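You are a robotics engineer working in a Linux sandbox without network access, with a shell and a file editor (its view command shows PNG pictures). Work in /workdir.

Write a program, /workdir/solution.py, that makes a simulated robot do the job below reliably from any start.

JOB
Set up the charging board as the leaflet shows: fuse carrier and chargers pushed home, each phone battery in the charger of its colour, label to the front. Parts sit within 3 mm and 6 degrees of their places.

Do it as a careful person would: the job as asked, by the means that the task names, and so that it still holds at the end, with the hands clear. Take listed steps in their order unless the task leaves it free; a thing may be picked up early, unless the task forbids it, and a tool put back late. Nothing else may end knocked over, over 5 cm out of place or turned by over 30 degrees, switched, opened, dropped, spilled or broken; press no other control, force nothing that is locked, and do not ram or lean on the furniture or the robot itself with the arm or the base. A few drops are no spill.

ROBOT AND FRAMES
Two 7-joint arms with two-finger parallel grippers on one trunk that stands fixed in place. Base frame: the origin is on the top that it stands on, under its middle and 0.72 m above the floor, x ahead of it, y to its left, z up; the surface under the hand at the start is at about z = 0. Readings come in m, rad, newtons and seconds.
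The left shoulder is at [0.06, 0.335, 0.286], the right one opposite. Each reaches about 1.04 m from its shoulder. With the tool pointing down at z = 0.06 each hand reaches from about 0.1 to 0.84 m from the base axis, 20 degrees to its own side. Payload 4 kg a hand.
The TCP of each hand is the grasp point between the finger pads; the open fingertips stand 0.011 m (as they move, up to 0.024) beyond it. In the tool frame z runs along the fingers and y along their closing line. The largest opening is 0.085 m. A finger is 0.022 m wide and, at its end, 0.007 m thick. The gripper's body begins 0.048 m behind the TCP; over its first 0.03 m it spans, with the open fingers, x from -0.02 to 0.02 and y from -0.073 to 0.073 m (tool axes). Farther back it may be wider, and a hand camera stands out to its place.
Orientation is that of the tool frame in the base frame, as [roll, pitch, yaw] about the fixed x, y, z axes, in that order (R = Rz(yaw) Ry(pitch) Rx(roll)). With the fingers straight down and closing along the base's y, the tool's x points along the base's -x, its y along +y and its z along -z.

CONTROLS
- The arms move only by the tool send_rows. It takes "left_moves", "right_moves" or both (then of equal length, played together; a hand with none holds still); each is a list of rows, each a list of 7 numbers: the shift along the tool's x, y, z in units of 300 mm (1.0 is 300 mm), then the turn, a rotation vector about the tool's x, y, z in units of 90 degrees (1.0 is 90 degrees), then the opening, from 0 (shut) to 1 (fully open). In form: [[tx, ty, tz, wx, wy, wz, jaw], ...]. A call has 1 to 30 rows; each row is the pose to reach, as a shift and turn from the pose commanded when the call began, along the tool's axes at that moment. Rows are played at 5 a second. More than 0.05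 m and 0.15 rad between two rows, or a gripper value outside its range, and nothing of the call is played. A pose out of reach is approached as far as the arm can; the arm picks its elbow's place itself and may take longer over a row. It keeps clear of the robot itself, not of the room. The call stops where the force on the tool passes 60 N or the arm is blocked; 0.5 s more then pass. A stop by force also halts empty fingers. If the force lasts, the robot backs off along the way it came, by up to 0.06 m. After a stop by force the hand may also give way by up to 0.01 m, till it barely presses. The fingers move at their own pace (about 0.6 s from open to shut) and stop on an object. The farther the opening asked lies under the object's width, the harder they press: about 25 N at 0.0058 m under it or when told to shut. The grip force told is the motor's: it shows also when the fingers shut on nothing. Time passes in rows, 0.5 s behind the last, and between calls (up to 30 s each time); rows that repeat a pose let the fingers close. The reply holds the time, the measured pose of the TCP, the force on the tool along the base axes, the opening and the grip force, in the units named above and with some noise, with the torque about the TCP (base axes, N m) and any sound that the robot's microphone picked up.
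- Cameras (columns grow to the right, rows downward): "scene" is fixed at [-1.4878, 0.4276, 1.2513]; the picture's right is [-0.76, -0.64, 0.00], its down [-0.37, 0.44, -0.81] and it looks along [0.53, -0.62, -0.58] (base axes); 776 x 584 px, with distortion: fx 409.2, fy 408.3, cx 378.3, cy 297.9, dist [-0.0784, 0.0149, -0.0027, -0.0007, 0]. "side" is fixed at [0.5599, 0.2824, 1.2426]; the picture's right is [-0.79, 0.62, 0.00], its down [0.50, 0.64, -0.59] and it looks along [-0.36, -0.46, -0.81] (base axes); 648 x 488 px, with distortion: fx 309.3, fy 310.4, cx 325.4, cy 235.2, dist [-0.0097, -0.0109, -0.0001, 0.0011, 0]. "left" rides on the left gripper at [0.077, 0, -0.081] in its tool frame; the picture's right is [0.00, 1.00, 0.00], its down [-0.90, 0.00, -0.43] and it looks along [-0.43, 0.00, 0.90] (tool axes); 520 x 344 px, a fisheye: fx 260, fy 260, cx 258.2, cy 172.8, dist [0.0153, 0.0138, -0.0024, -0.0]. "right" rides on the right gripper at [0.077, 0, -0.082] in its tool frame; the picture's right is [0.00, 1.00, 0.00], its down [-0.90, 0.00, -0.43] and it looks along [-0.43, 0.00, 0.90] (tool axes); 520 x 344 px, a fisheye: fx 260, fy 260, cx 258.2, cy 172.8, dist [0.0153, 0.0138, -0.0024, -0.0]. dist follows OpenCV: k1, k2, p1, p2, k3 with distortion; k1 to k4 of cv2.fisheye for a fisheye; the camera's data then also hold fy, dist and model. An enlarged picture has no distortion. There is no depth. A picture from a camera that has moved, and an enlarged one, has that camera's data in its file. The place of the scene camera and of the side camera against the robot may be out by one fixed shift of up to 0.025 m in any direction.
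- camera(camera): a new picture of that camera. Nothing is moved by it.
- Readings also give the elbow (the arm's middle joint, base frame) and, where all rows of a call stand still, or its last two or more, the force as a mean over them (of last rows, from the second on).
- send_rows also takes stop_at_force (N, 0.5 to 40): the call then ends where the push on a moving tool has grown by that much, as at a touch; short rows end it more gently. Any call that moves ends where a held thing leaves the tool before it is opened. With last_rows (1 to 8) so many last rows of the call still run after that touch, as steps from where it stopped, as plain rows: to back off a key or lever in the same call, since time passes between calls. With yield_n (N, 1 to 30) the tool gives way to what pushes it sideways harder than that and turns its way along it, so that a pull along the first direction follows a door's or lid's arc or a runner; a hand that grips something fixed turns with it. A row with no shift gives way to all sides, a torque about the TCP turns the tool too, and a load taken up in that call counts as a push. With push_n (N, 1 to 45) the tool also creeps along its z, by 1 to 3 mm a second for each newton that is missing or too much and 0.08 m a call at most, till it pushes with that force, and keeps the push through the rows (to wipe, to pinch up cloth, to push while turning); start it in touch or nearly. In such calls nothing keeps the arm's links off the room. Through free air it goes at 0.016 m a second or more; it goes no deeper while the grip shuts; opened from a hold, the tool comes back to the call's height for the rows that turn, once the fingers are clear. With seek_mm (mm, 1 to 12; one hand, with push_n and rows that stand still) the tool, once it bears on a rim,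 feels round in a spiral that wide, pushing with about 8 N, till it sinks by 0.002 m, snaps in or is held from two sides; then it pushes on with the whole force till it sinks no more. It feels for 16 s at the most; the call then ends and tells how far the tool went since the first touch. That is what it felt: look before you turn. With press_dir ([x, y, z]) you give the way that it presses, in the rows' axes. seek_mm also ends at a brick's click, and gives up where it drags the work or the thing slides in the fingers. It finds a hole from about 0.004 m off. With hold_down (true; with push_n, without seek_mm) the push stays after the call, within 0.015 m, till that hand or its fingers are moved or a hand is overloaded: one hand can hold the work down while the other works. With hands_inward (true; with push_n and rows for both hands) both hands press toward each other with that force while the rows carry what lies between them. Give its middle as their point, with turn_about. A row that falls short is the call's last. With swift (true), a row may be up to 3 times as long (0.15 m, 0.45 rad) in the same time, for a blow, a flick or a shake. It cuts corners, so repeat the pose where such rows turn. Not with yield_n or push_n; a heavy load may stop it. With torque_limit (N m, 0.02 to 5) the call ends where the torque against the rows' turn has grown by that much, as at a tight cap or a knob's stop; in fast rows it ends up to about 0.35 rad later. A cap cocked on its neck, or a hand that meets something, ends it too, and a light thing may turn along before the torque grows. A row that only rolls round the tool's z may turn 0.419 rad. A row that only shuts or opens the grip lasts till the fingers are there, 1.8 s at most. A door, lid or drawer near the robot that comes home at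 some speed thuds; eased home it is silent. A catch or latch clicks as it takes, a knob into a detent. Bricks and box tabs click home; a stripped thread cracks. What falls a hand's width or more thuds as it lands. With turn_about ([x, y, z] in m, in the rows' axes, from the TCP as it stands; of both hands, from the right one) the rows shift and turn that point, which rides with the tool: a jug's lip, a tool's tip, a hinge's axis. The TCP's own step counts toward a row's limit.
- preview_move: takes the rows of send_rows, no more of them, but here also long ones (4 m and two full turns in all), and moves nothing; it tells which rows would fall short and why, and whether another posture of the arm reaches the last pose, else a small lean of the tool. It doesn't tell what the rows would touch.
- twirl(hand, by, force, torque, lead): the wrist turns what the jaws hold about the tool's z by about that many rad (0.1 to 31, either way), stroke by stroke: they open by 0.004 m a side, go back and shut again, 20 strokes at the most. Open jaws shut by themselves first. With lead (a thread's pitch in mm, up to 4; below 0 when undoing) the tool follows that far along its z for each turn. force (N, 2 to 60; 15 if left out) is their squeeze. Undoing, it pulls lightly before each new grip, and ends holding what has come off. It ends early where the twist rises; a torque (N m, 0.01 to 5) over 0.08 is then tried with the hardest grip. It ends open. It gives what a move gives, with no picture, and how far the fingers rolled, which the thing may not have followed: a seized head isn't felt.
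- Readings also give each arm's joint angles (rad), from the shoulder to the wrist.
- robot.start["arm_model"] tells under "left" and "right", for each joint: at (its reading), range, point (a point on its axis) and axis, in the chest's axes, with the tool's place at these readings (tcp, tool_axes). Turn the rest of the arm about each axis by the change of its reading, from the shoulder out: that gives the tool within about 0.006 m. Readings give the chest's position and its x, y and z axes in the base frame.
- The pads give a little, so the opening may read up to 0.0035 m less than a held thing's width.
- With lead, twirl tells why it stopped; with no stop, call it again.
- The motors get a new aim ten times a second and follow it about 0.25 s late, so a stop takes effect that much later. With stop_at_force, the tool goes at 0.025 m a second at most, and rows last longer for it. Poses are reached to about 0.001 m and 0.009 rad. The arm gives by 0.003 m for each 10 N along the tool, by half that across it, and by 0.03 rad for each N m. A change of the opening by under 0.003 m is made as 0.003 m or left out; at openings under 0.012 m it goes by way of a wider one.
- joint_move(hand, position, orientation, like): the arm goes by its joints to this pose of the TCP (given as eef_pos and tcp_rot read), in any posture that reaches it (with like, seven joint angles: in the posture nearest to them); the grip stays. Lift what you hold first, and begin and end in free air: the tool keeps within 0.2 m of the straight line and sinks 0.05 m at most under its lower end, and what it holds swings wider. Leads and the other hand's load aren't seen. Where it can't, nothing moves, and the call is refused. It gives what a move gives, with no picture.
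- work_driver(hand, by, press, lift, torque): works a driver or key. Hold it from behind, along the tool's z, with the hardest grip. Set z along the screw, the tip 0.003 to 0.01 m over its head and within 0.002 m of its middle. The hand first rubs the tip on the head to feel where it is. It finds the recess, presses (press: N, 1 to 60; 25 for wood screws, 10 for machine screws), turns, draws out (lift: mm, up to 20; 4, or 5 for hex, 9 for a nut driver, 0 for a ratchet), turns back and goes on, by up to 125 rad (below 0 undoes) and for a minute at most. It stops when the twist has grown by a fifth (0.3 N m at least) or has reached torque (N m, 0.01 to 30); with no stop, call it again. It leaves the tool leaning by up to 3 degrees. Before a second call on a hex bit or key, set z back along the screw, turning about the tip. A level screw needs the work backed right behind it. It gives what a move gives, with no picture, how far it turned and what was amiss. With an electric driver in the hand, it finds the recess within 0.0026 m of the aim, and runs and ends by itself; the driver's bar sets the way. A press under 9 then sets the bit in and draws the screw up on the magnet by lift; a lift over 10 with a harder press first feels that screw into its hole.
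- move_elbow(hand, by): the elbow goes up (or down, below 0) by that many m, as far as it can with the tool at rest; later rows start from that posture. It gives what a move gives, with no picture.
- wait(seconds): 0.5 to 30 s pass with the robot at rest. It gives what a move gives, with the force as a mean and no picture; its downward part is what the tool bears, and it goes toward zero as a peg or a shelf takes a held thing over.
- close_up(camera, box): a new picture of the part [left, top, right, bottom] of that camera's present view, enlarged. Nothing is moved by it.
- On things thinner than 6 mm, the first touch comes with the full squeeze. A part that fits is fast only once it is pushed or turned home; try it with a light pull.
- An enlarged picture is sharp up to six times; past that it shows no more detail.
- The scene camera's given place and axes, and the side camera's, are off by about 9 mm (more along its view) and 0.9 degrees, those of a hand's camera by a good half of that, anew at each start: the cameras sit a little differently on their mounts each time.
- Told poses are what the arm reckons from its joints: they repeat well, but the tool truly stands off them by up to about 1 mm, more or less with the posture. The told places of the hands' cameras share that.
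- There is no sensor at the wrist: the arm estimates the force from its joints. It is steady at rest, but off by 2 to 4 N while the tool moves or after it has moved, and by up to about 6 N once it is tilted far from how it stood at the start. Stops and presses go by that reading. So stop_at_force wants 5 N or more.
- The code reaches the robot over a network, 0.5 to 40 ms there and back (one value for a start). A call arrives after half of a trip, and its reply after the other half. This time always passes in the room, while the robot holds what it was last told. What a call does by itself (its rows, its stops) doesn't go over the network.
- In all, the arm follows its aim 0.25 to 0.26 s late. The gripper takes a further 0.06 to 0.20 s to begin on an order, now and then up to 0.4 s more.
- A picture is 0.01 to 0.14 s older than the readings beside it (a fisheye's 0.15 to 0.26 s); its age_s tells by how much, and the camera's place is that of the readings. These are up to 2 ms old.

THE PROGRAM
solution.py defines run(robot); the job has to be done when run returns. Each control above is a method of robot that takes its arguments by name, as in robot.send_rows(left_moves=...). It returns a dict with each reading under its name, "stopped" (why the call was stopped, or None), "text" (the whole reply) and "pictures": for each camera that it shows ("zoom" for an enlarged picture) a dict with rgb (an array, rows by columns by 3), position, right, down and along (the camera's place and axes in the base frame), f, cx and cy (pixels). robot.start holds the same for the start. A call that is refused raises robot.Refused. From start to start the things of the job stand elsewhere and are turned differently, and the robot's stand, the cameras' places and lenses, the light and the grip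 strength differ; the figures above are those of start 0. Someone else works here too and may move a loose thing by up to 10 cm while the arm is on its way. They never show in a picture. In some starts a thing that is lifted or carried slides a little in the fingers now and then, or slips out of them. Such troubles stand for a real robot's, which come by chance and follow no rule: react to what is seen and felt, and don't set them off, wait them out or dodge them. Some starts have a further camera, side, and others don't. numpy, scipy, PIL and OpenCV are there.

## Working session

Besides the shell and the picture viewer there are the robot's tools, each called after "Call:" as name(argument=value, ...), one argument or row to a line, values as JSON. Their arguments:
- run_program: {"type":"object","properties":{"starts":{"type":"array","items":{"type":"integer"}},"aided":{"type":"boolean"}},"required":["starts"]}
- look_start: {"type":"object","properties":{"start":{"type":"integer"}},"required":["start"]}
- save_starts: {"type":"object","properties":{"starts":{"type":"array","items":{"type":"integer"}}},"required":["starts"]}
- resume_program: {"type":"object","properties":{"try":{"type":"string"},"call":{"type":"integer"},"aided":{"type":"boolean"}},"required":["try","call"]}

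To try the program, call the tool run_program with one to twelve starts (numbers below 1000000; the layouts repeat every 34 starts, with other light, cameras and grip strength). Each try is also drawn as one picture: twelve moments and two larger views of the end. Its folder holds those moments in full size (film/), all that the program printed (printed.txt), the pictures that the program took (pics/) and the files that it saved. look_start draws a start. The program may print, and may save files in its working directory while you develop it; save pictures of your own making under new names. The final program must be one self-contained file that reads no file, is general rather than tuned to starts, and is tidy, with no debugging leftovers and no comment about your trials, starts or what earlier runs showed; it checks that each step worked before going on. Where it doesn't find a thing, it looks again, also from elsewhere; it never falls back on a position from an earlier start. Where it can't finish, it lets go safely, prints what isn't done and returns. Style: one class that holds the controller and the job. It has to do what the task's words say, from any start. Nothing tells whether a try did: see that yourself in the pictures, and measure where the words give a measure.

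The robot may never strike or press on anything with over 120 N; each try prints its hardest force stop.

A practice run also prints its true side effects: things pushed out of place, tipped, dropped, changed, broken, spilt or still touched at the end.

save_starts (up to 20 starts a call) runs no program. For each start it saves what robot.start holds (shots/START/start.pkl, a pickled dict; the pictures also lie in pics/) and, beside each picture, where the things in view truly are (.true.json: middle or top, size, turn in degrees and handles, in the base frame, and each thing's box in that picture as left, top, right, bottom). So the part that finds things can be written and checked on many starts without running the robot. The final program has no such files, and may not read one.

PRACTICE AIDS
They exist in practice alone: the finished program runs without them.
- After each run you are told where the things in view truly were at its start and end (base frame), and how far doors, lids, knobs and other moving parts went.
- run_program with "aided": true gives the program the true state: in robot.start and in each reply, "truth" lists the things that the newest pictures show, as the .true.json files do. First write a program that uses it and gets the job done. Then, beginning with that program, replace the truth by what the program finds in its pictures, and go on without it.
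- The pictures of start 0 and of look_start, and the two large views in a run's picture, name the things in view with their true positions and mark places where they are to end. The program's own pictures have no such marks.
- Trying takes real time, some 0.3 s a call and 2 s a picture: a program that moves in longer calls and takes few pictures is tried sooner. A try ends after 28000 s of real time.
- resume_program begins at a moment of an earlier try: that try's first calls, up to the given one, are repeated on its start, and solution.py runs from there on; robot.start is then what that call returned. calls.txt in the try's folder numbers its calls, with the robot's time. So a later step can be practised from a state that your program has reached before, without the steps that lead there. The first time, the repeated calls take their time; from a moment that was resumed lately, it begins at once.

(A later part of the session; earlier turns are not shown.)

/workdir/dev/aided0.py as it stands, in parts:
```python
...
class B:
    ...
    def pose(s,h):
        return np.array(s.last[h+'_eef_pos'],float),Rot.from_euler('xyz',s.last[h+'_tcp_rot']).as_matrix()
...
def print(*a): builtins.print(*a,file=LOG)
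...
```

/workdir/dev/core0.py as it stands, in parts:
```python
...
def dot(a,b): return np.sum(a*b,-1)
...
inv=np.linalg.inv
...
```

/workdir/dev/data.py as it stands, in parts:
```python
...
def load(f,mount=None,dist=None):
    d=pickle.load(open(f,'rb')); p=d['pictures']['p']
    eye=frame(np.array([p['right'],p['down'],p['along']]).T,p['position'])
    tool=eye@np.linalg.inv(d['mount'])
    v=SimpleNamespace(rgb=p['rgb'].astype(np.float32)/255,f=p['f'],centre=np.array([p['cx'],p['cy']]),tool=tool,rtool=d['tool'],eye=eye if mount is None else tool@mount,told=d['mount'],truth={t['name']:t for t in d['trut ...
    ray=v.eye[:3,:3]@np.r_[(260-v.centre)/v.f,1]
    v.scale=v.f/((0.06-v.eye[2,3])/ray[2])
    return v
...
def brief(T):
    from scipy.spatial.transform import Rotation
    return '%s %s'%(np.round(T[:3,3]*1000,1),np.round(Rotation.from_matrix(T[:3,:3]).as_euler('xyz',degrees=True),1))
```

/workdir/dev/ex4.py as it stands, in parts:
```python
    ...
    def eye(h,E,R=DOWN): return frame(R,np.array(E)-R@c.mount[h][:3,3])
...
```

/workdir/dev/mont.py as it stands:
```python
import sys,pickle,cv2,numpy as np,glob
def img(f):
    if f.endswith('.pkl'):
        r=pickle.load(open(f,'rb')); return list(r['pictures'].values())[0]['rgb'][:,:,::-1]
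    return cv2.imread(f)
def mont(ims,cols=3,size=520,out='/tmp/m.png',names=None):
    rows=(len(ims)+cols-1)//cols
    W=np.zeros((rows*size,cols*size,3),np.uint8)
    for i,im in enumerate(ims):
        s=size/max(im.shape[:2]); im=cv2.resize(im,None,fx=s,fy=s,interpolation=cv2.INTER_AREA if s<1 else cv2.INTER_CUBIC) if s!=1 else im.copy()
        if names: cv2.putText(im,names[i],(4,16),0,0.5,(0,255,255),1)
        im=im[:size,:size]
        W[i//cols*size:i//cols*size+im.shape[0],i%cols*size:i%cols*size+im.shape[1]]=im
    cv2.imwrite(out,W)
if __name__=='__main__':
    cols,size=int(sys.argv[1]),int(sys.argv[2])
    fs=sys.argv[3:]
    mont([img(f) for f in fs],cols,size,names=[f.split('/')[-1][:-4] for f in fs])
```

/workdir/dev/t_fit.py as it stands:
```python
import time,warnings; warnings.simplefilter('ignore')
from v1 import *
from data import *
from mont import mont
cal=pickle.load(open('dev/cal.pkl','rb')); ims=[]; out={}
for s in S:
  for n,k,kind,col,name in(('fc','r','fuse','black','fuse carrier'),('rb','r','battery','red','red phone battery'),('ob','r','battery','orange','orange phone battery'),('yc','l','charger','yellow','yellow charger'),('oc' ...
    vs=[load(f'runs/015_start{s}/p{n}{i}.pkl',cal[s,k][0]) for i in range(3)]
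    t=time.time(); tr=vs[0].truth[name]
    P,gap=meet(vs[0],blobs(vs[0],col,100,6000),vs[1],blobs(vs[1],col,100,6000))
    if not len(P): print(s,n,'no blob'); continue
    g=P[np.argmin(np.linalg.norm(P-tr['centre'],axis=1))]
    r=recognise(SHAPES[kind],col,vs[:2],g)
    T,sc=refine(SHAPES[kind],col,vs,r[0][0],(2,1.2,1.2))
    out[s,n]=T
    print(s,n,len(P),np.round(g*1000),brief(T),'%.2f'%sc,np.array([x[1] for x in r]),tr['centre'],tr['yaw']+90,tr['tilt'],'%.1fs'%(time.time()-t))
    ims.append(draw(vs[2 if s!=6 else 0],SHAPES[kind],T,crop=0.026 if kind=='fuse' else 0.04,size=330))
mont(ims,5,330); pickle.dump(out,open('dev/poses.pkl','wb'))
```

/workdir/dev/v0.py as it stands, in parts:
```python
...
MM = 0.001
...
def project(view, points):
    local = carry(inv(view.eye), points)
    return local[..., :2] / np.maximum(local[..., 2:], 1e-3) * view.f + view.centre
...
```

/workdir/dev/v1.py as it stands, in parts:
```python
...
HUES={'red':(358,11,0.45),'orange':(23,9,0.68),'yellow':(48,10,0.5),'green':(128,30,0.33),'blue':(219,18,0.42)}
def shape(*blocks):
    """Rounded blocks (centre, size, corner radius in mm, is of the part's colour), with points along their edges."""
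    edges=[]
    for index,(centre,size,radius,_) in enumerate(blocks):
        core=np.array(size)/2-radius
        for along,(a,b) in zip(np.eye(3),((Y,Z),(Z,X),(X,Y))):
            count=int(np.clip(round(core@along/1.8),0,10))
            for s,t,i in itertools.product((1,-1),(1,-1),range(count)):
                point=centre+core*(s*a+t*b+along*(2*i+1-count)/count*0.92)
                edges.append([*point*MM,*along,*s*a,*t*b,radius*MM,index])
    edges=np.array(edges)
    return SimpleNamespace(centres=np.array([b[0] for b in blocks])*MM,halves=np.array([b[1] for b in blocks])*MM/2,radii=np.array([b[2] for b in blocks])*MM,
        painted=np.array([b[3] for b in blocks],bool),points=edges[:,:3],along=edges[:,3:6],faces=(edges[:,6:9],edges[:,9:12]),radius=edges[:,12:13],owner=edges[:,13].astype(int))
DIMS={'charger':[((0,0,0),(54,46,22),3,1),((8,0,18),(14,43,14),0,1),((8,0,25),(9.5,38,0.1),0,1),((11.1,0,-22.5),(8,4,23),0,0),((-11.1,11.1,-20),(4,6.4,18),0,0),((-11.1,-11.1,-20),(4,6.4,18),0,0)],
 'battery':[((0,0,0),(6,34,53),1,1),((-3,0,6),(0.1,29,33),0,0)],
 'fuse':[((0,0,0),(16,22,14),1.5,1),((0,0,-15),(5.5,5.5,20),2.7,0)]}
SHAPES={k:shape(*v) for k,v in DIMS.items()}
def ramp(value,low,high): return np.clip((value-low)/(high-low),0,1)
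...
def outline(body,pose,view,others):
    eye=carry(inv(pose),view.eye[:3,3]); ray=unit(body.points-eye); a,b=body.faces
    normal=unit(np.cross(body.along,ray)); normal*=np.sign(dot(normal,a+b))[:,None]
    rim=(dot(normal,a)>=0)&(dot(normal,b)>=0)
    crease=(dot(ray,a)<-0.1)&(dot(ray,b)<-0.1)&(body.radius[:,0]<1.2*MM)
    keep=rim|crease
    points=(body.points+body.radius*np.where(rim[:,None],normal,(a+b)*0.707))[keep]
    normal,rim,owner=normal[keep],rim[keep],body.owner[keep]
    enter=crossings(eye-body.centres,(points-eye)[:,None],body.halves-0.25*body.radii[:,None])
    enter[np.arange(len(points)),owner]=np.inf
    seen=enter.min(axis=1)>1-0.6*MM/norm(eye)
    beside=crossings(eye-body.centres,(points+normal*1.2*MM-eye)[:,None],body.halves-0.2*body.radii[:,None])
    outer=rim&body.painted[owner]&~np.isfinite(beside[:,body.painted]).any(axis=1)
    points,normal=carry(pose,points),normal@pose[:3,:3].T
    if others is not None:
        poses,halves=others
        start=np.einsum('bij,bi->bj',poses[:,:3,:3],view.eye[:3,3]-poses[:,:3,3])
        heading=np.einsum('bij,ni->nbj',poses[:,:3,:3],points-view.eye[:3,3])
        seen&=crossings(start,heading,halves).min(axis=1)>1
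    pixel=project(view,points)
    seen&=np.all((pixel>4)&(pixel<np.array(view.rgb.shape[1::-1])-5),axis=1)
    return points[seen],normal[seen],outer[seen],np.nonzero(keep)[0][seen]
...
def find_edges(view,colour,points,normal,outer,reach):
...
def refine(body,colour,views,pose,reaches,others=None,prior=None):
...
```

View /tmp/m.png

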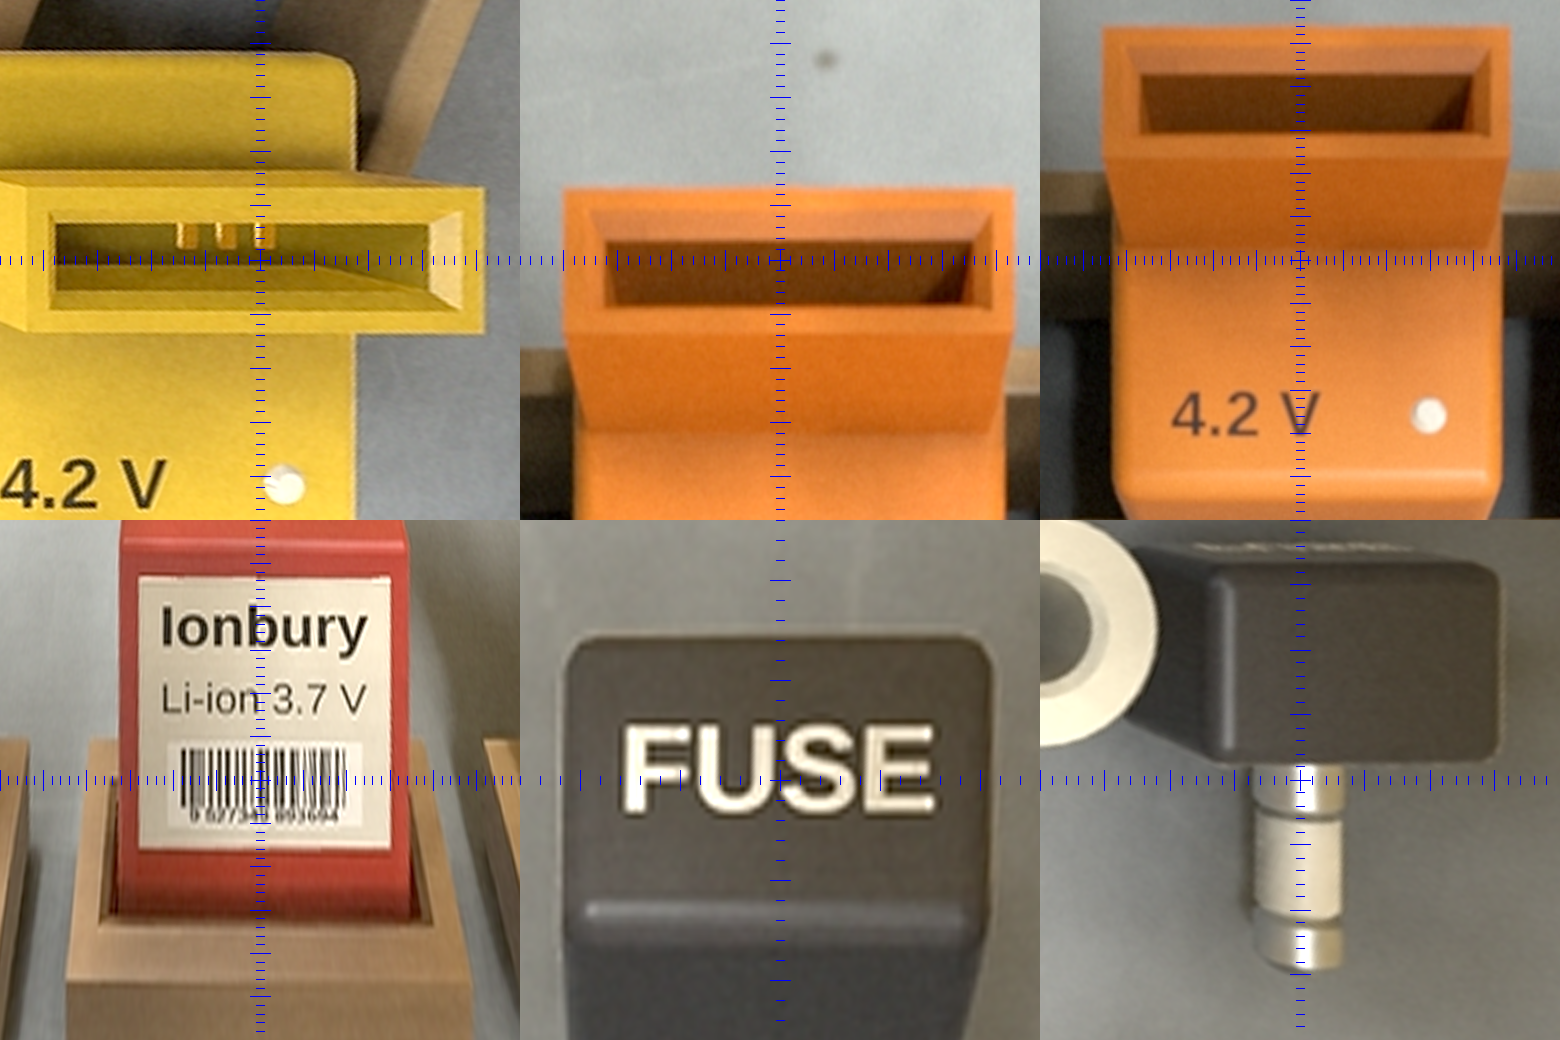

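```bash
cd /workdir; python3 - <<'E'
s=open('dev/v1.py').read()
s=s.replace("def shape(*blocks):","def shape(proud,*blocks):").replace("return SimpleNamespace(centres=","return SimpleNamespace(proud=proud*MM,centres=")
s=s.replace("SHAPES={k:shape(*v) for k,v in DIMS.items()}","PROUD={'charger':12,'battery':10,'fuse':7.5}\nSHAPES={k:shape(PROUD[k],*v) for k,v in DIMS.items()}")
s=s.replace("((8,0,18),(14,43,14),0,1),((8,0,25),(9.5,38,0.1),0,1)","((8,0,18),(13.6,42,14),0,1),((8,0,25),(9.4,37.7,0.1),0,1)").replace("((-3,0,6),(0.1,29,33),0,0)","((-3,0,7.7),(0.1,29.2,31.5),0,0)").replace("((0,0,-15),(5.5,5.5,20),2.7,0)","((0,0,-15),(6.4,6.4,20),3.1,0)")
s=s.replace("    if others is not None:\n        poses,halves=others","    if abs(pose[2,2])>0.9: seen&=points[:,2]>pose[2,3]-body.proud\n    if others is not None:\n        poses,halves=others")
s=s.replace("round(core@along/1.8),0,10)","round(core@along/1.3),0,10)")
open('dev/v1.py','w').write(s)
E
python3 dev/t_fit.py | cut -c1-130 | grep -E " (rb|ob) "
cat > dev/t_dims.py <<'E'
import warnings,copy; warnings.simplefilter('ignore')
from v1 import *
from data import *
cal=pickle.load(open('dev/cal.pkl','rb')); poses=pickle.load(open('dev/poses.pkl','rb'))
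def build(kind,p):
    if kind=='charger': return shape(12,((0,0,0),(p[0],p[1],22),p[2],1),((p[3],0,(p[4]+11)/2),(p[5],p[6],p[4]-11),0,1),((p[3],0,p[4]),(p[7],p[8],0.1),0,1))
    if kind=='battery': return shape(10,((0,0,0),(p[0],p[1],53),p[2],1),((-p[0]/2,0,p[3]),(0.1,p[4],p[5]),0,0))
    return shape(7.5,((0,0,0),(p[0],p[1],p[2]),p[3],1),((0,0,-15),(p[4],p[4],20),p[4]/2-0.1,0))
for kind,p,sets in(('charger',[54,46,3,8,25,13.6,42,9.4,37.7],[('yc','yellow','l'),('oc','orange','l')]),('battery',[6,34,0.9,7.7,29.2,31.5],[('rb','red','r'),('ob','orange','r')]),('fuse',[16,22,14,1.5,6.4],[('fc','black','r')])):
    p=np.array(p,float)
    items=[[col,[load(f'runs/015_start{s}/p{n}{i}.pkl',cal[s,k][0]) for i in range(3)],poses[s,n]] for s in S for n,col,k in sets if (s,n)!=(15,'fc')]
    for it in range(5):
        B=build(kind,p); A=[];b=[];W=[]
        dB=[build(kind,p+0.001*e) for e in np.eye(len(p))]
        for j,item in enumerate(items):
            col,vs,T=item; T,sc=refine(B,col,vs,T,(1.2,1.2)); item[2]=T
            for v in vs:
                P,N,O,I=outline(B,T,v,None); off,w,_=find_edges(v,col,P,N,O,1.2*MM); No=N@T[:3,:3]
                J=np.zeros((len(P),len(p)+6*len(items)))
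                for q,D in enumerate(dB): J[:,q]=(dot(D.points[I]-B.points[I],No)+(D.radius-B.radius)[I,0])/0.001/MM
                J[:,len(p)+6*j:len(p)+6*j+6]=np.c_[N,np.cross(P-T[:3,3],N)*50]
                A.append(J); b.append(off/MM); W.append(w/(1+(off/MM/0.3)**2))
        A,b,W=map(np.concatenate,(A,b,W)); H=A.T*W@A+0.3*np.eye(A.shape[1]); p+=np.linalg.solve(H,A.T*W@b)[:len(p)]
    print(kind,p,np.sqrt(np.diag(np.linalg.inv(H)))[:len(p)]*0.2,'med',np.median(np.abs(b)))
    for it in items: print('  ',brief(it[2]))
E
python3 dev/t_dims.py
```

```text
3 rb 1 [ 323. -351.   49.] [ 323.7 -350.9   37.9] [-0.2 -0.2  0. ] 0.84 [0.83 0.82 0.82 0.76 0.76 0.76] [0.322, -0.351, 0.039] 0.0
3 ob 2 [ 323. -298.   45.] [ 324.  -298.7   37. ] [-0.1 -0.1 -0.1] 0.83 [0.86 0.86 0.79 0.79 0.79 0.79] [0.322, -0.299, 0.039] 0.0
6 rb 1 [ 322. -351.   48.] [ 322.7 -351.    37.1] [-0.2  0.2 -0.4] 0.70 [0.69 0.69 0.69 0.62 0.62 0.54] [0.322, -0.351, 0.039] 0.0
6 ob 2 [ 322. -299.   45.] [ 322.6 -298.8   37.1] [-0.   0.1 -0.1] 0.77 [0.78 0.78 0.78 0.74 0.74 0.74] [0.322, -0.299, 0.039] 0.0
15 rb 1 [ 322. -351.   49.] [ 322.1 -350.9   38.1] [-0.1 -0.  -0.2] 0.71 [0.68 0.68 0.68 0.56 0.56 0.56] [0.322, -0.351, 0.039] 0.
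15 ob 2 [ 322. -299.   44.] [ 322.2 -299.    37.7] [ 0.2 -0.  -0.3] 0.66 [0.6  0.6  0.6  0.49 0.49 0.49] [0.322, -0.299, 0.039] 0.
19 rb 1 [ 321. -352.   50.] [ 322.  -351.6   38.5] [-0.1 -0.2 -0.2] 0.72 [0.64 0.64 0.64 0.57 0.57 0.57] [0.322, -0.351, 0.039] 0.
19 ob 2 [ 322. -300.   44.] [ 322.2 -299.7   38.2] [-0.1 -0.3 -0.2] 0.71 [0.66 0.66 0.66 0.53 0.53 0.27] [0.322, -0.299, 0.039] 0.
charger [53.76 45.93  2.9   8.17 24.99 13.63 41.85  8.81 37.45] [0.05 0.04 0.06 0.03 0.03 0.02 0.02 0.03 0.05] med 0.13407963088580532
   [323.   54.3  47.7] [ 0.1 -0.1  0.2]
   [323.4 264.7  47.4] [0.3 0.2 0.1]
   [312.5  48.   47.3] [  3.3  -1.9 112.1]
   [322.  265.6  48.1] [-0.2  0.4 -0.2]
   [309.8  33.2  47.5] [  -0.3   -0.4 -124.5]
   [322.  264.9  47.8] [-0.1  0.4 -0.1]
   [308.9  29.9  46.6] [ 7.7  6.4 38. ]
   [322.2 264.4  47.9] [ 0.3 -0.   0.2]
battery [ 5.69 33.9   1.19  7.48 29.29 31.64] [0.05 0.05 0.08 0.07 0.02 0.08] med 0.07758437480245313
   [ 323.6 -350.8   38.3] [-0.1 -0.2 -0. ]
   [ 323.9 -298.6   37.3] [-0.  -0.1 -0.1]
   [ 322.6 -351.    37.4] [-0.1  0.2 -0.3]
   [ 322.4 -298.8   37.6] [ 0.1  0.2 -0.1]
   [ 321.9 -350.9   38.4] [-0.1 -0.1 -0.2]
   [ 322.  -299.    38.2] [ 0.2 -0.1 -0.3]
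   [ 321.8 -351.6   38.9] [-0.1 -0.3 -0.3]
   [ 322.  -299.7   38.5] [-0.1 -0.3 -0.1]
fuse [15.48 21.5  14.46  1.35  5.76] [0.13 0.08 0.09 0.16 0.06] med 0.08693781239645818
   [ 465.6 -365.9   19.5] [-168.6   88.7   79.8]
   [ 425.9 -340.6   19.5] [27.9 87.  69.8]
   [ 439.7 -360.4   38.5] [-0.3  0.7 -0.4]
```

```bash
cd /workdir; cat > dev/t_x.py <<'E'
from v1 import *
from data import *
from mont import mont
import glob
for s,k in((19,'l'),(6,'r')):
    for n in [f's{k}0',f's{k}2']+[f'c{k}{i}' for i in range(8)]:
        v=load(f'runs/015_start{s}/{n}.pkl'); D=inv(v.rtool)@v.tool
        print(s,n,D[:3,3]*1000,(v.tool-v.rtool)[:3,3]*1000,Rotation.from_matrix(D[:3,:3]).as_rotvec()*1000)
cal=pickle.load(open('dev/cal.pkl','rb'))
def box(im,v,c,sz,col=(0,255,0),R=np.eye(3)):
    C=np.array(list(itertools.product((-.5,.5),repeat=3))); U=project(v,((C*sz)@R.T+c)*MM)
    for i in range(8):
        for j in range(i):
            if np.abs(C[i]-C[j]).sum()==1: cv2.line(im,tuple(np.round(U[i]*8).astype(int).tolist()),tuple(np.round(U[j]*8).astype(int).tolist()),col,1,cv2.LINE_AA,3)
ims=[]
for n,k in(('cr2','r'),('sl1','l'),('pyc0','l'),('pob0','r'),('pfc0','r'),('cl2','l')):
    v=load(f'runs/015_start15/{n}.pkl',cal[15,k][0]); im=(v.rgb[:,:,::-1]*255).astype(np.uint8).copy()
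    box(im,v,(460.3,-30,46),(76,388,32)); box(im,v,(458,-30,21),(110,430,18))
    for x in(299,345): box(im,v,(x,195,24.5),(6,340,25),(255,0,255))
    for y in(-247,-299,-351): box(im,v,(322,y,18),(16,44,12),(255,0,255))
    box(im,v,(440,-360,21),(15,15,18),(255,0,255))
    ims.append(im)
mont(ims,3,520)
E
python3 dev/t_x.py
```

```text
19 sl0 [-0.08  0.26  0.08] [ 0.08  0.26 -0.08] [-0.2   1.35  1.02]
19 sl2 [ 0.12  0.07 -0.11] [-0.12  0.07  0.11] [-0.13  0.6  -0.21]
19 cl0 [-0.27  0.23 -0.37] [0.27 0.23 0.37] [-1.12 -0.14 -1.01]
19 cl1 [-0.18  0.16 -0.15] [0.22 0.16 0.07] [-0.46  1.17  2.23]
19 cl2 [-0.32  0.19  0.12] [ 0.33  0.1  -0.19] [-1.06 -0.2   0.29]
19 cl3 [ 0.05 -0.18 -0.28] [-0.13 -0.27  0.15] [-0.22  0.47  0.48]
19 cl4 [ 0.37  1.23 -0.29] [-1.24 -0.28 -0.34] [-0.18  0.25 -0.34]
19 cl5 [-0.18  0.94 -0.21] [-0.31 -0.91  0.2 ] [-1.    1.94 -0.33]
19 cl6 [ 0.24  1.01 -0.14] [-1.03 -0.16  0.13] [ 0.31  1.8  -0.42]
19 cl7 [ 0.06  0.33 -0.34] [-0.06  0.33  0.34] [-0.52  0.76 -0.45]
6 sr0 [ 0.05 -0.12 -0.36] [-0.05 -0.12  0.36] [-1.4  -0.91 -1.54]
6 sr2 [-0.07 -0.21  0.02] [ 0.06 -0.21 -0.02] [-1.45 -1.14 -1.56]
6 cr0 [-0.28  0.06  0.32] [ 0.28  0.06 -0.32] [-1.29  0.21 -0.09]
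6 cr1 [-0.49 -0.27 -0.09] [ 0.49 -0.27 -0.11] [-2.11  0.56 -1.54]
6 cr2 [-0.13 -0.18 -0.08] [ 0.12 -0.2  -0.02] [-0.97  0.69 -0.78]
6 cr3 [-0.02 -0.17  0.19] [ 0.07 -0.22 -0.09] [-0.49  0.5  -1.3 ]
6 cr4 [-0.03 -0.32 -0.32] [-0.43 -0.05  0.13] [ 0.21 -0.35 -1.68]
6 cr5 [-0.27 -0.41 -0.04] [-0.33  0.37  0.04] [ 1.86  0.11 -1.64]
6 cr6 [-0.13 -0.32 -0.02] [-0.31 -0.15  0.02] [-0.13  0.24 -0.92]
6 cr7 [-0.25 -0.2  -0.06] [ 0.25 -0.2   0.06] [-0.83 -0.1  -1.12]
```

View /tmp/m.png

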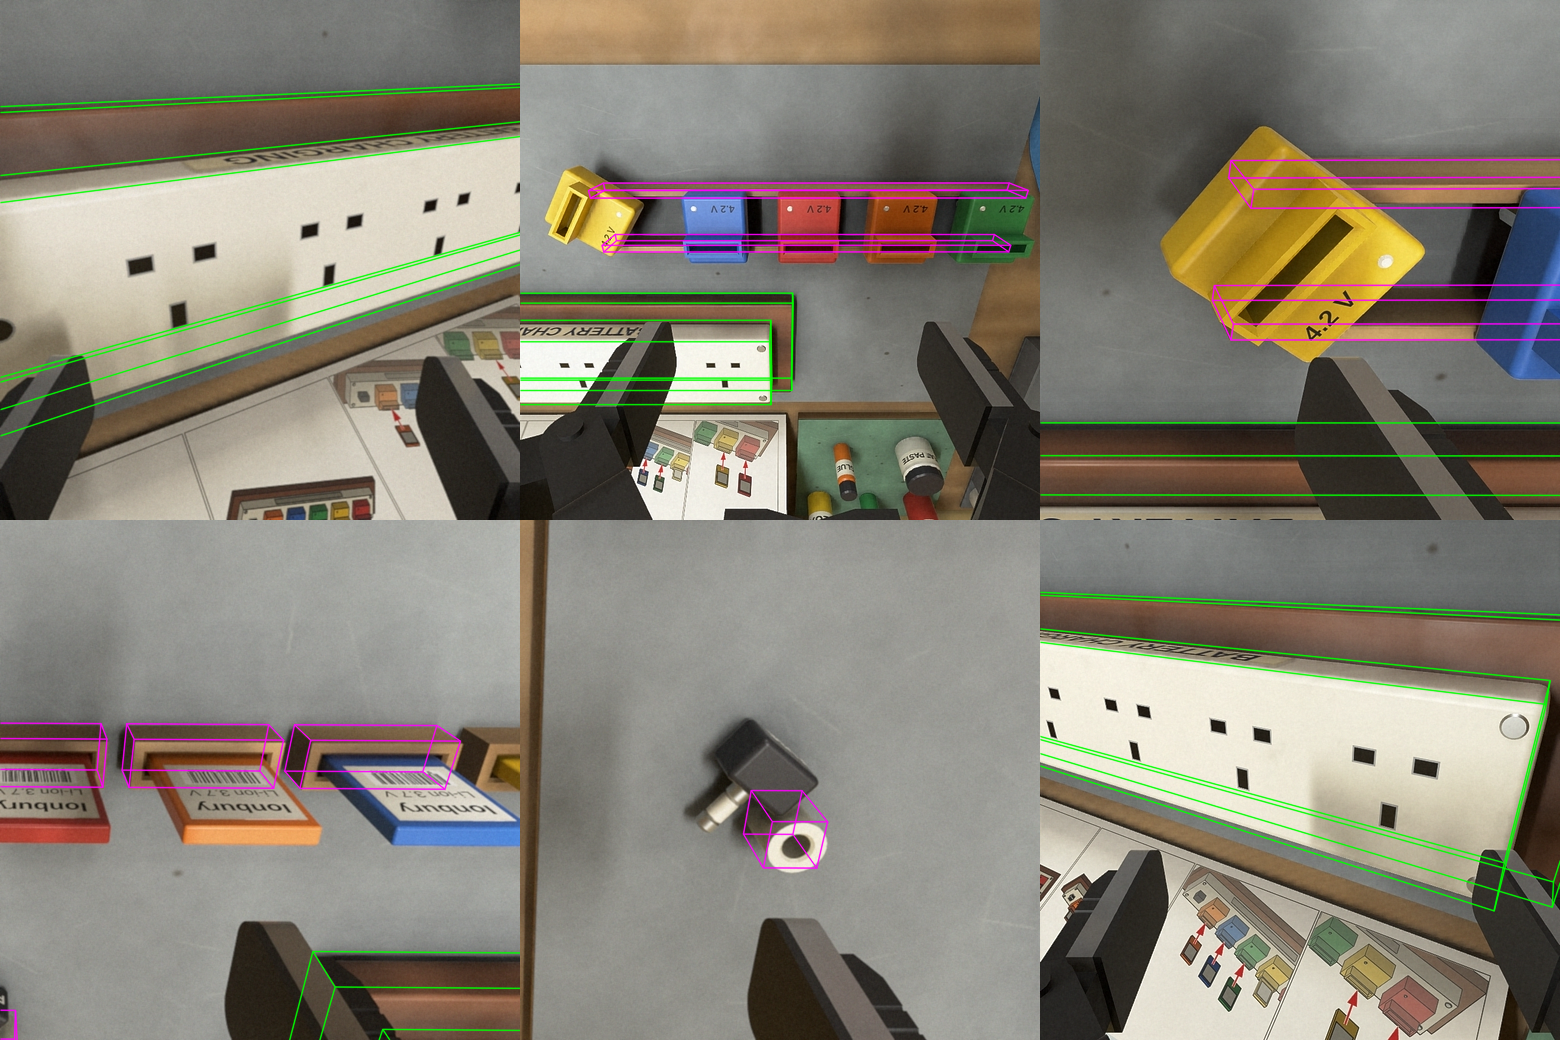

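```bash
cd /workdir && ls && ls dev runs && cat dev/core0.py && cat dev/v0.py
```

```text
dev
lst.py
lst2.py
pics
runs
shots
solution.py
start0
dev:
aided0.py
ba0.py
ba1.py
base.py
cal.pkl
core0.py
data.py
ex2.py
ex3.py
ex4.py
grid.py
ik0.py
mont.py
poses.pkl
t_cal.py
t_cal2.py
t_dims.py
t_fit.py
t_rect.py
t_x.py
v0.py
v1.py

runs:
004_start7
005_start7
006_start0
007_start0
008_start20
009_start20
010_start1
010_start17
010_start2
010_start21
010_start22
010_start23
010_start24
010_start25
010_start26
010_start5
010_start8
010_start9
011_start25
011_start26
011_start27
011_start28
011_start29
011_start30
011_start31
011_start32
011_start33
011_start9
012_start31
013_start31
014_start1
014_start13
014_start15
014_start19
014_start3
014_start30
014_start6
014_start7
015_start15
015_start19
015_start3
015_start6
import pickle
import numpy as np, cv2
from scipy.spatial.transform import Rotation
X,Y,Z=np.eye(3)
DOWN=np.diag([-1.,1,-1])
SIDE={'left':1,'right':-1}
LIM=np.array([3.054,2.199,3.054,2.53,3.054,2.042,3.054])
def unit(v): return v/np.maximum(np.linalg.norm(v,axis=-1,keepdims=True),1e-12)
def dot(a,b): return np.sum(a*b,-1)
def turn(v): return Rotation.from_rotvec(v).as_matrix()
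def frame(R=np.eye(3),p=(0,0,0)):
    T=np.eye(4); T[:3,:3]=R; T[:3,3]=p; return T
inv=np.linalg.inv
def posture(hand,tool):
    side=SIDE[hand]; S=np.array([0.06,0.333*side,0.286])
    sw=np.linspace(-0.6,1.5,22)[:,None]
    z=tool[:3,2]; W=tool[:3,3]-0.3095*z; d=np.linalg.norm(W-S); n=(W-S)/d
    al=(0.4208**2-0.3145**2+d*d)/(2*d); rad=np.sqrt(max(0.4208**2-al*al,1e-6))
    up=unit(Z-n[2]*n); E=S+al*n+rad*(np.cos(sw)*up+np.sin(sw)*side*np.cross(up,n))
    u,f=unit(E-S),unit(W-E)
    h2,h4,h6=unit(np.cross(Z,u)),unit(np.cross(u,f)),unit(np.cross(f,z))
    dih=lambda a,b,ax: side*np.arctan2(dot(np.cross(a,b),ax),dot(a,b))
    q=np.stack([-side*np.arctan2(u[:,1],u[:,0]),np.arccos(u[:,2]),dih(h2,h4,u),np.arccos(dot(u,f)),dih(h4,h6,f),np.arccos(f@z),dih(h6,-tool[:3,1],z)],-1)
    cost=(sw[:,0]-0.35)**2+30*np.sum(np.maximum(0,np.abs(q)-LIM+0.3)**2,1)+30*np.maximum(0,0.5-q[:,5])**2
    return q[np.argmin(cost)],cost.min()
LOG=open('log.txt','w',buffering=1)
def log(*a): print(*a,file=LOG)
class C:
    def __init__(s,robot):
        s.r=robot; s.last=robot.start; s.jaw={h:0.085 for h in SIDE}; s.mount={}; s.lens={}
        for h in SIDE:
            p=robot.start['pictures'][h]
            s.mount[h]=inv(s.tool(h))@frame(np.array([p['right'],p['down'],p['along']]).T,p['position']); s.lens[h]=p
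    def tool(s,h): return frame(Rotation.from_euler('xyz',s.last[h+'_tcp_rot']).as_matrix(),s.last[h+'_eef_pos'])
    def extra(s,r): return [l for l in r['text'].split('\n') if not l.startswith(('left_','right_','chest','clock','left joints','right joints'))]
    def rows(s,h,T,jaw=None):
        D=inv(s.tool(h))@T; rv=Rotation.from_matrix(D[:3,:3]).as_rotvec(); d=D[:3,3]
        n=int(max(1,np.ceil(np.linalg.norm(d)/0.045),np.ceil(np.linalg.norm(rv)/0.14)))
        return [[*map(float,d*i/n/0.3),*map(float,rv*i/n/(np.pi/2)),min(1,s.jaw[h]/0.085)] for i in range(1,n+1)]
    def go(s,h,T,jaw=None,**kw):
        if jaw is not None: s.jaw[h]=jaw
        rows=s.rows(h,T); s.last=s.r.send_rows(**{h+'_moves':rows+rows[-1:]*3},**kw); s.show(h,'go',T)
    def show(s,h,tag,T):
        D=inv(s.tool(h))@T
        log(s.last['clock'],tag,h,np.round(T[:3,3],3),'err',np.round(np.linalg.norm(D[:3,3])*1000,1),np.round(np.linalg.norm(Rotation.from_matrix(D[:3,:3]).as_rotvec()),3),'q',np.round(s.last[h+'_joint angles'],2),'mine',np.round(posture(h,T)[0],2),s.extra(s.last))
    def jm(s,h,T):
        q,c=posture(h,T)
        try: s.last=s.r.joint_move(hand=h,position=T[:3,3].tolist(),orientation=Rotation.from_matrix(T[:3,:3]).as_euler('xyz').tolist(),like=q.tolist())
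        except s.r.Refused as e: log('REFUSED',e,np.round(q,2),c); return False
        s.show(h,'jm',T); return True
    def snap(s,h,name,P=None,rad=None):
        box=None
        if P is not None:
            q=(inv(s.tool(h)@s.mount[h])@[*P,1])[:3]; L=s.lens[h]
            th=np.arctan2(np.hypot(q[0],q[1]),q[2]); u=np.array([L['cx'],L['cy']])+L['f']*th*unit(q[:2]); r=L['f']*rad/np.linalg.norm(q)
            box=[float(v) for v in(max(0,u[0]-r),max(0,u[1]-r),min(519,u[0]+r),min(343,u[1]+r))]
        r=s.r.camera(camera=h) if box is None else s.r.close_up(camera=h,box=box)
        p=r['pictures'][h if box is None else 'zoom']
        pickle.dump(dict(pictures={'p':p},hand=h,tool=s.tool(h),mount=s.mount[h],truth=r.get('truth'),width=s.last[h+'_grip_width'],tools={k:s.tool(k) for k in SIDE}),open(name+'.pkl','wb'))
    def at(s,h,P,R,d,off=0.0):
        q=(s.mount[h]@[0,d*np.sin(off),d*np.cos(off),1])[:3]
        return frame(R,np.array(P)-R@q)
from types import SimpleNamespace
import cv2
import numpy as np
from numpy.linalg import inv, norm
from scipy.optimize import least_squares
from scipy.spatial import cKDTree
from scipy.spatial.transform import Rotation
MM = 0.001
X, Y, Z = np.eye(3)
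def unit(v): return v / np.maximum(norm(v, axis=-1, keepdims=True), 1e-12)
def dot(a, b): return np.sum(a * b, axis=-1)
def turn(v): return Rotation.from_rotvec(v).as_matrix()
def frame(rotation=np.eye(3), place=(0, 0, 0)):
    pose = np.eye(4); pose[:3, :3], pose[:3, 3] = rotation, place
    return pose
def carry(pose, points): return np.asarray(points) @ pose[:3, :3].T + pose[:3, 3]
def nudged(pose, step): return pose @ frame(turn(step[3:]), step[:3])
PITCH=66*MM
HOLES=np.array([[x, y + 66 * k, 0] for k in range(-2, 3) for x, y in ((-11.1, -11.1), (-11.1, 11.1), (11.1, 0))] + [[0.3, -186, 0]]) * MM
SCREWS=np.array([[x, y, 0] for x in (-29.6, 30.4) for y in (-207, 167)]) * MM
def project(view, points):
    local = carry(inv(view.eye), points)
    return local[..., :2] / np.maximum(local[..., 2:], 1e-3) * view.f + view.centre
def rays(view, pixels):
    flat = (np.reshape(pixels, (-1, 2)) - view.centre) / view.f
    return unit(np.c_[flat, np.ones(len(flat))] @ view.eye[:3, :3].T)
def on_level(view, pixels, height):
    ray = rays(view, pixels)
    return view.eye[:3, 3] + ray * (height - view.eye[2, 3]) / np.minimum(ray[:, 2:], -0.05)
def dark_spots(view):
    """Centres of small dark marks on a bright ground."""
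    grey = cv2.GaussianBlur(view.rgb.mean(axis=2), (0, 0), 0.7)
    size = int(14 * MM * view.scale) | 1
    ground = cv2.morphologyEx(grey, cv2.MORPH_CLOSE, np.ones((size, size)))
    depth = 1 - grey / (ground + 1e-3)
    count, labels, stats, _ = cv2.connectedComponentsWithStats((depth > 0.25).astype(np.uint8))
    spots = []
    for index, (left, top, wide, high, area) in enumerate(stats[1:], 1):
        if min(left, top) < 3 or left + wide > grey.shape[1] - 3 or top + high > grey.shape[0] - 3: continue
        if not 8 < area / (view.scale * MM) ** 2 < 160 or area < 0.4 * wide * high or max(wide,high)>4*min(wide,high): continue
        window = np.s_[top - 2:top + high + 2, left - 2:left + wide + 2]
        near = cv2.dilate((labels[window] == index).astype(np.uint8), np.ones((5, 5))) > 0
        weight = (np.clip(depth[window] / np.percentile(depth[window][near], 85), 0.3, 0.8) - 0.3) * near
        moments = cv2.moments(weight.astype(np.float32))
        spots.append([left - 2 + moments['m10'] / moments['m00'], top - 2 + moments['m01'] / moments['m00']])
    return np.reshape(spots, (-1, 2))
def match_strip(views, height):
    seen = np.concatenate([on_level(v, dark_spots(v), height) for v in views])
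    seen = seen[:, 0] + 1j * seen[:, 1]
    marks = np.r_[HOLES, SCREWS] @ [1, 1j, 0]
    if len(seen) < 8: return None
    a, b = np.triu_indices(len(HOLES), 1)
    a,b=a[np.abs(marks[a]-marks[b])>0.1],b[np.abs(marks[a]-marks[b])>0.1]
    twist = (seen[:, None, None] - seen[None, :, None]) / (marks[a] - marks[b])
    first, _, pair = np.nonzero(fits := np.abs(np.abs(twist) - 1) < 0.12)
    if not len(first): return None
    twist = twist[fits]
    origin = seen[first] - twist * marks[a[pair]]
    placed = origin[:, None] + twist[:, None] * marks
    miss = cKDTree(np.c_[seen.real, seen.imag]).query(np.stack([placed.real, placed.imag], -1), distance_upper_bound=4*MM)[0]
    votes = np.sum(1 - np.minimum(miss / (4 * MM), 1) ** 2, axis=1)
    best = np.argmax(votes)
    return frame(turn(Z * np.angle(twist[best])), [origin[best].real, origin[best].imag, height]), votes[best], len(seen)
def match_holes(view, strip, slack):
    """Pairs of a hole of the strip and its pixel, all off by about the same shift."""
    spots = dark_spots(view)
    offset = carry(inv(strip), on_level(view, spots, strip[2, 3]))[:, None] - HOLES
    spot, hole = np.nonzero(norm(offset, axis=2) < slack)
    if len(spot):
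        offset = offset[spot, hole]
        agree = np.maximum(0, 1 - (norm(offset[:, None] - offset, axis=2) / (slack / 4)) ** 2)
        keep = agree[np.argmax(agree.sum(axis=1) - norm(offset, axis=1) / slack)] > 0
        spot, hole = spot[keep], hole[keep]
    return HOLES[hole], spots[spot]
def calibrate(views, told, strip):
    pairs=[]
    def unpack(step): return nudged(told, step[:6]), nudged(strip, np.r_[step[6:9], 0, 0, step[9]])
    def misses(step):
        mount, board = unpack(step); sway=step[10:].reshape(-1,6)
        out=[step[:6]/np.repeat([0.02,0.04],3),(sway/np.repeat([0.0008,0.003],3)).ravel()]
        for view,(holes,spots),sw in zip(views,pairs,sway):
            view.eye=nudged(view.tool,sw)@mount
            out.append(((project(view,carry(board,holes))-spots)/view.scale/(0.1*MM)).ravel())
        return np.concatenate(out)
    step=np.zeros(10)
    for view in views:
        mount,board=unpack(step); view.eye=view.tool@mount
        pairs.append(match_holes(view,board,20*MM))
        fit=least_squares(misses,np.r_[step,np.zeros(6)],loss='soft_l1',x_scale=MM,ftol=1e-3); step=fit.x
    return unpack(step),step,[len(p[0]) for p in pairs],step[10:].reshape(-1,6)
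```

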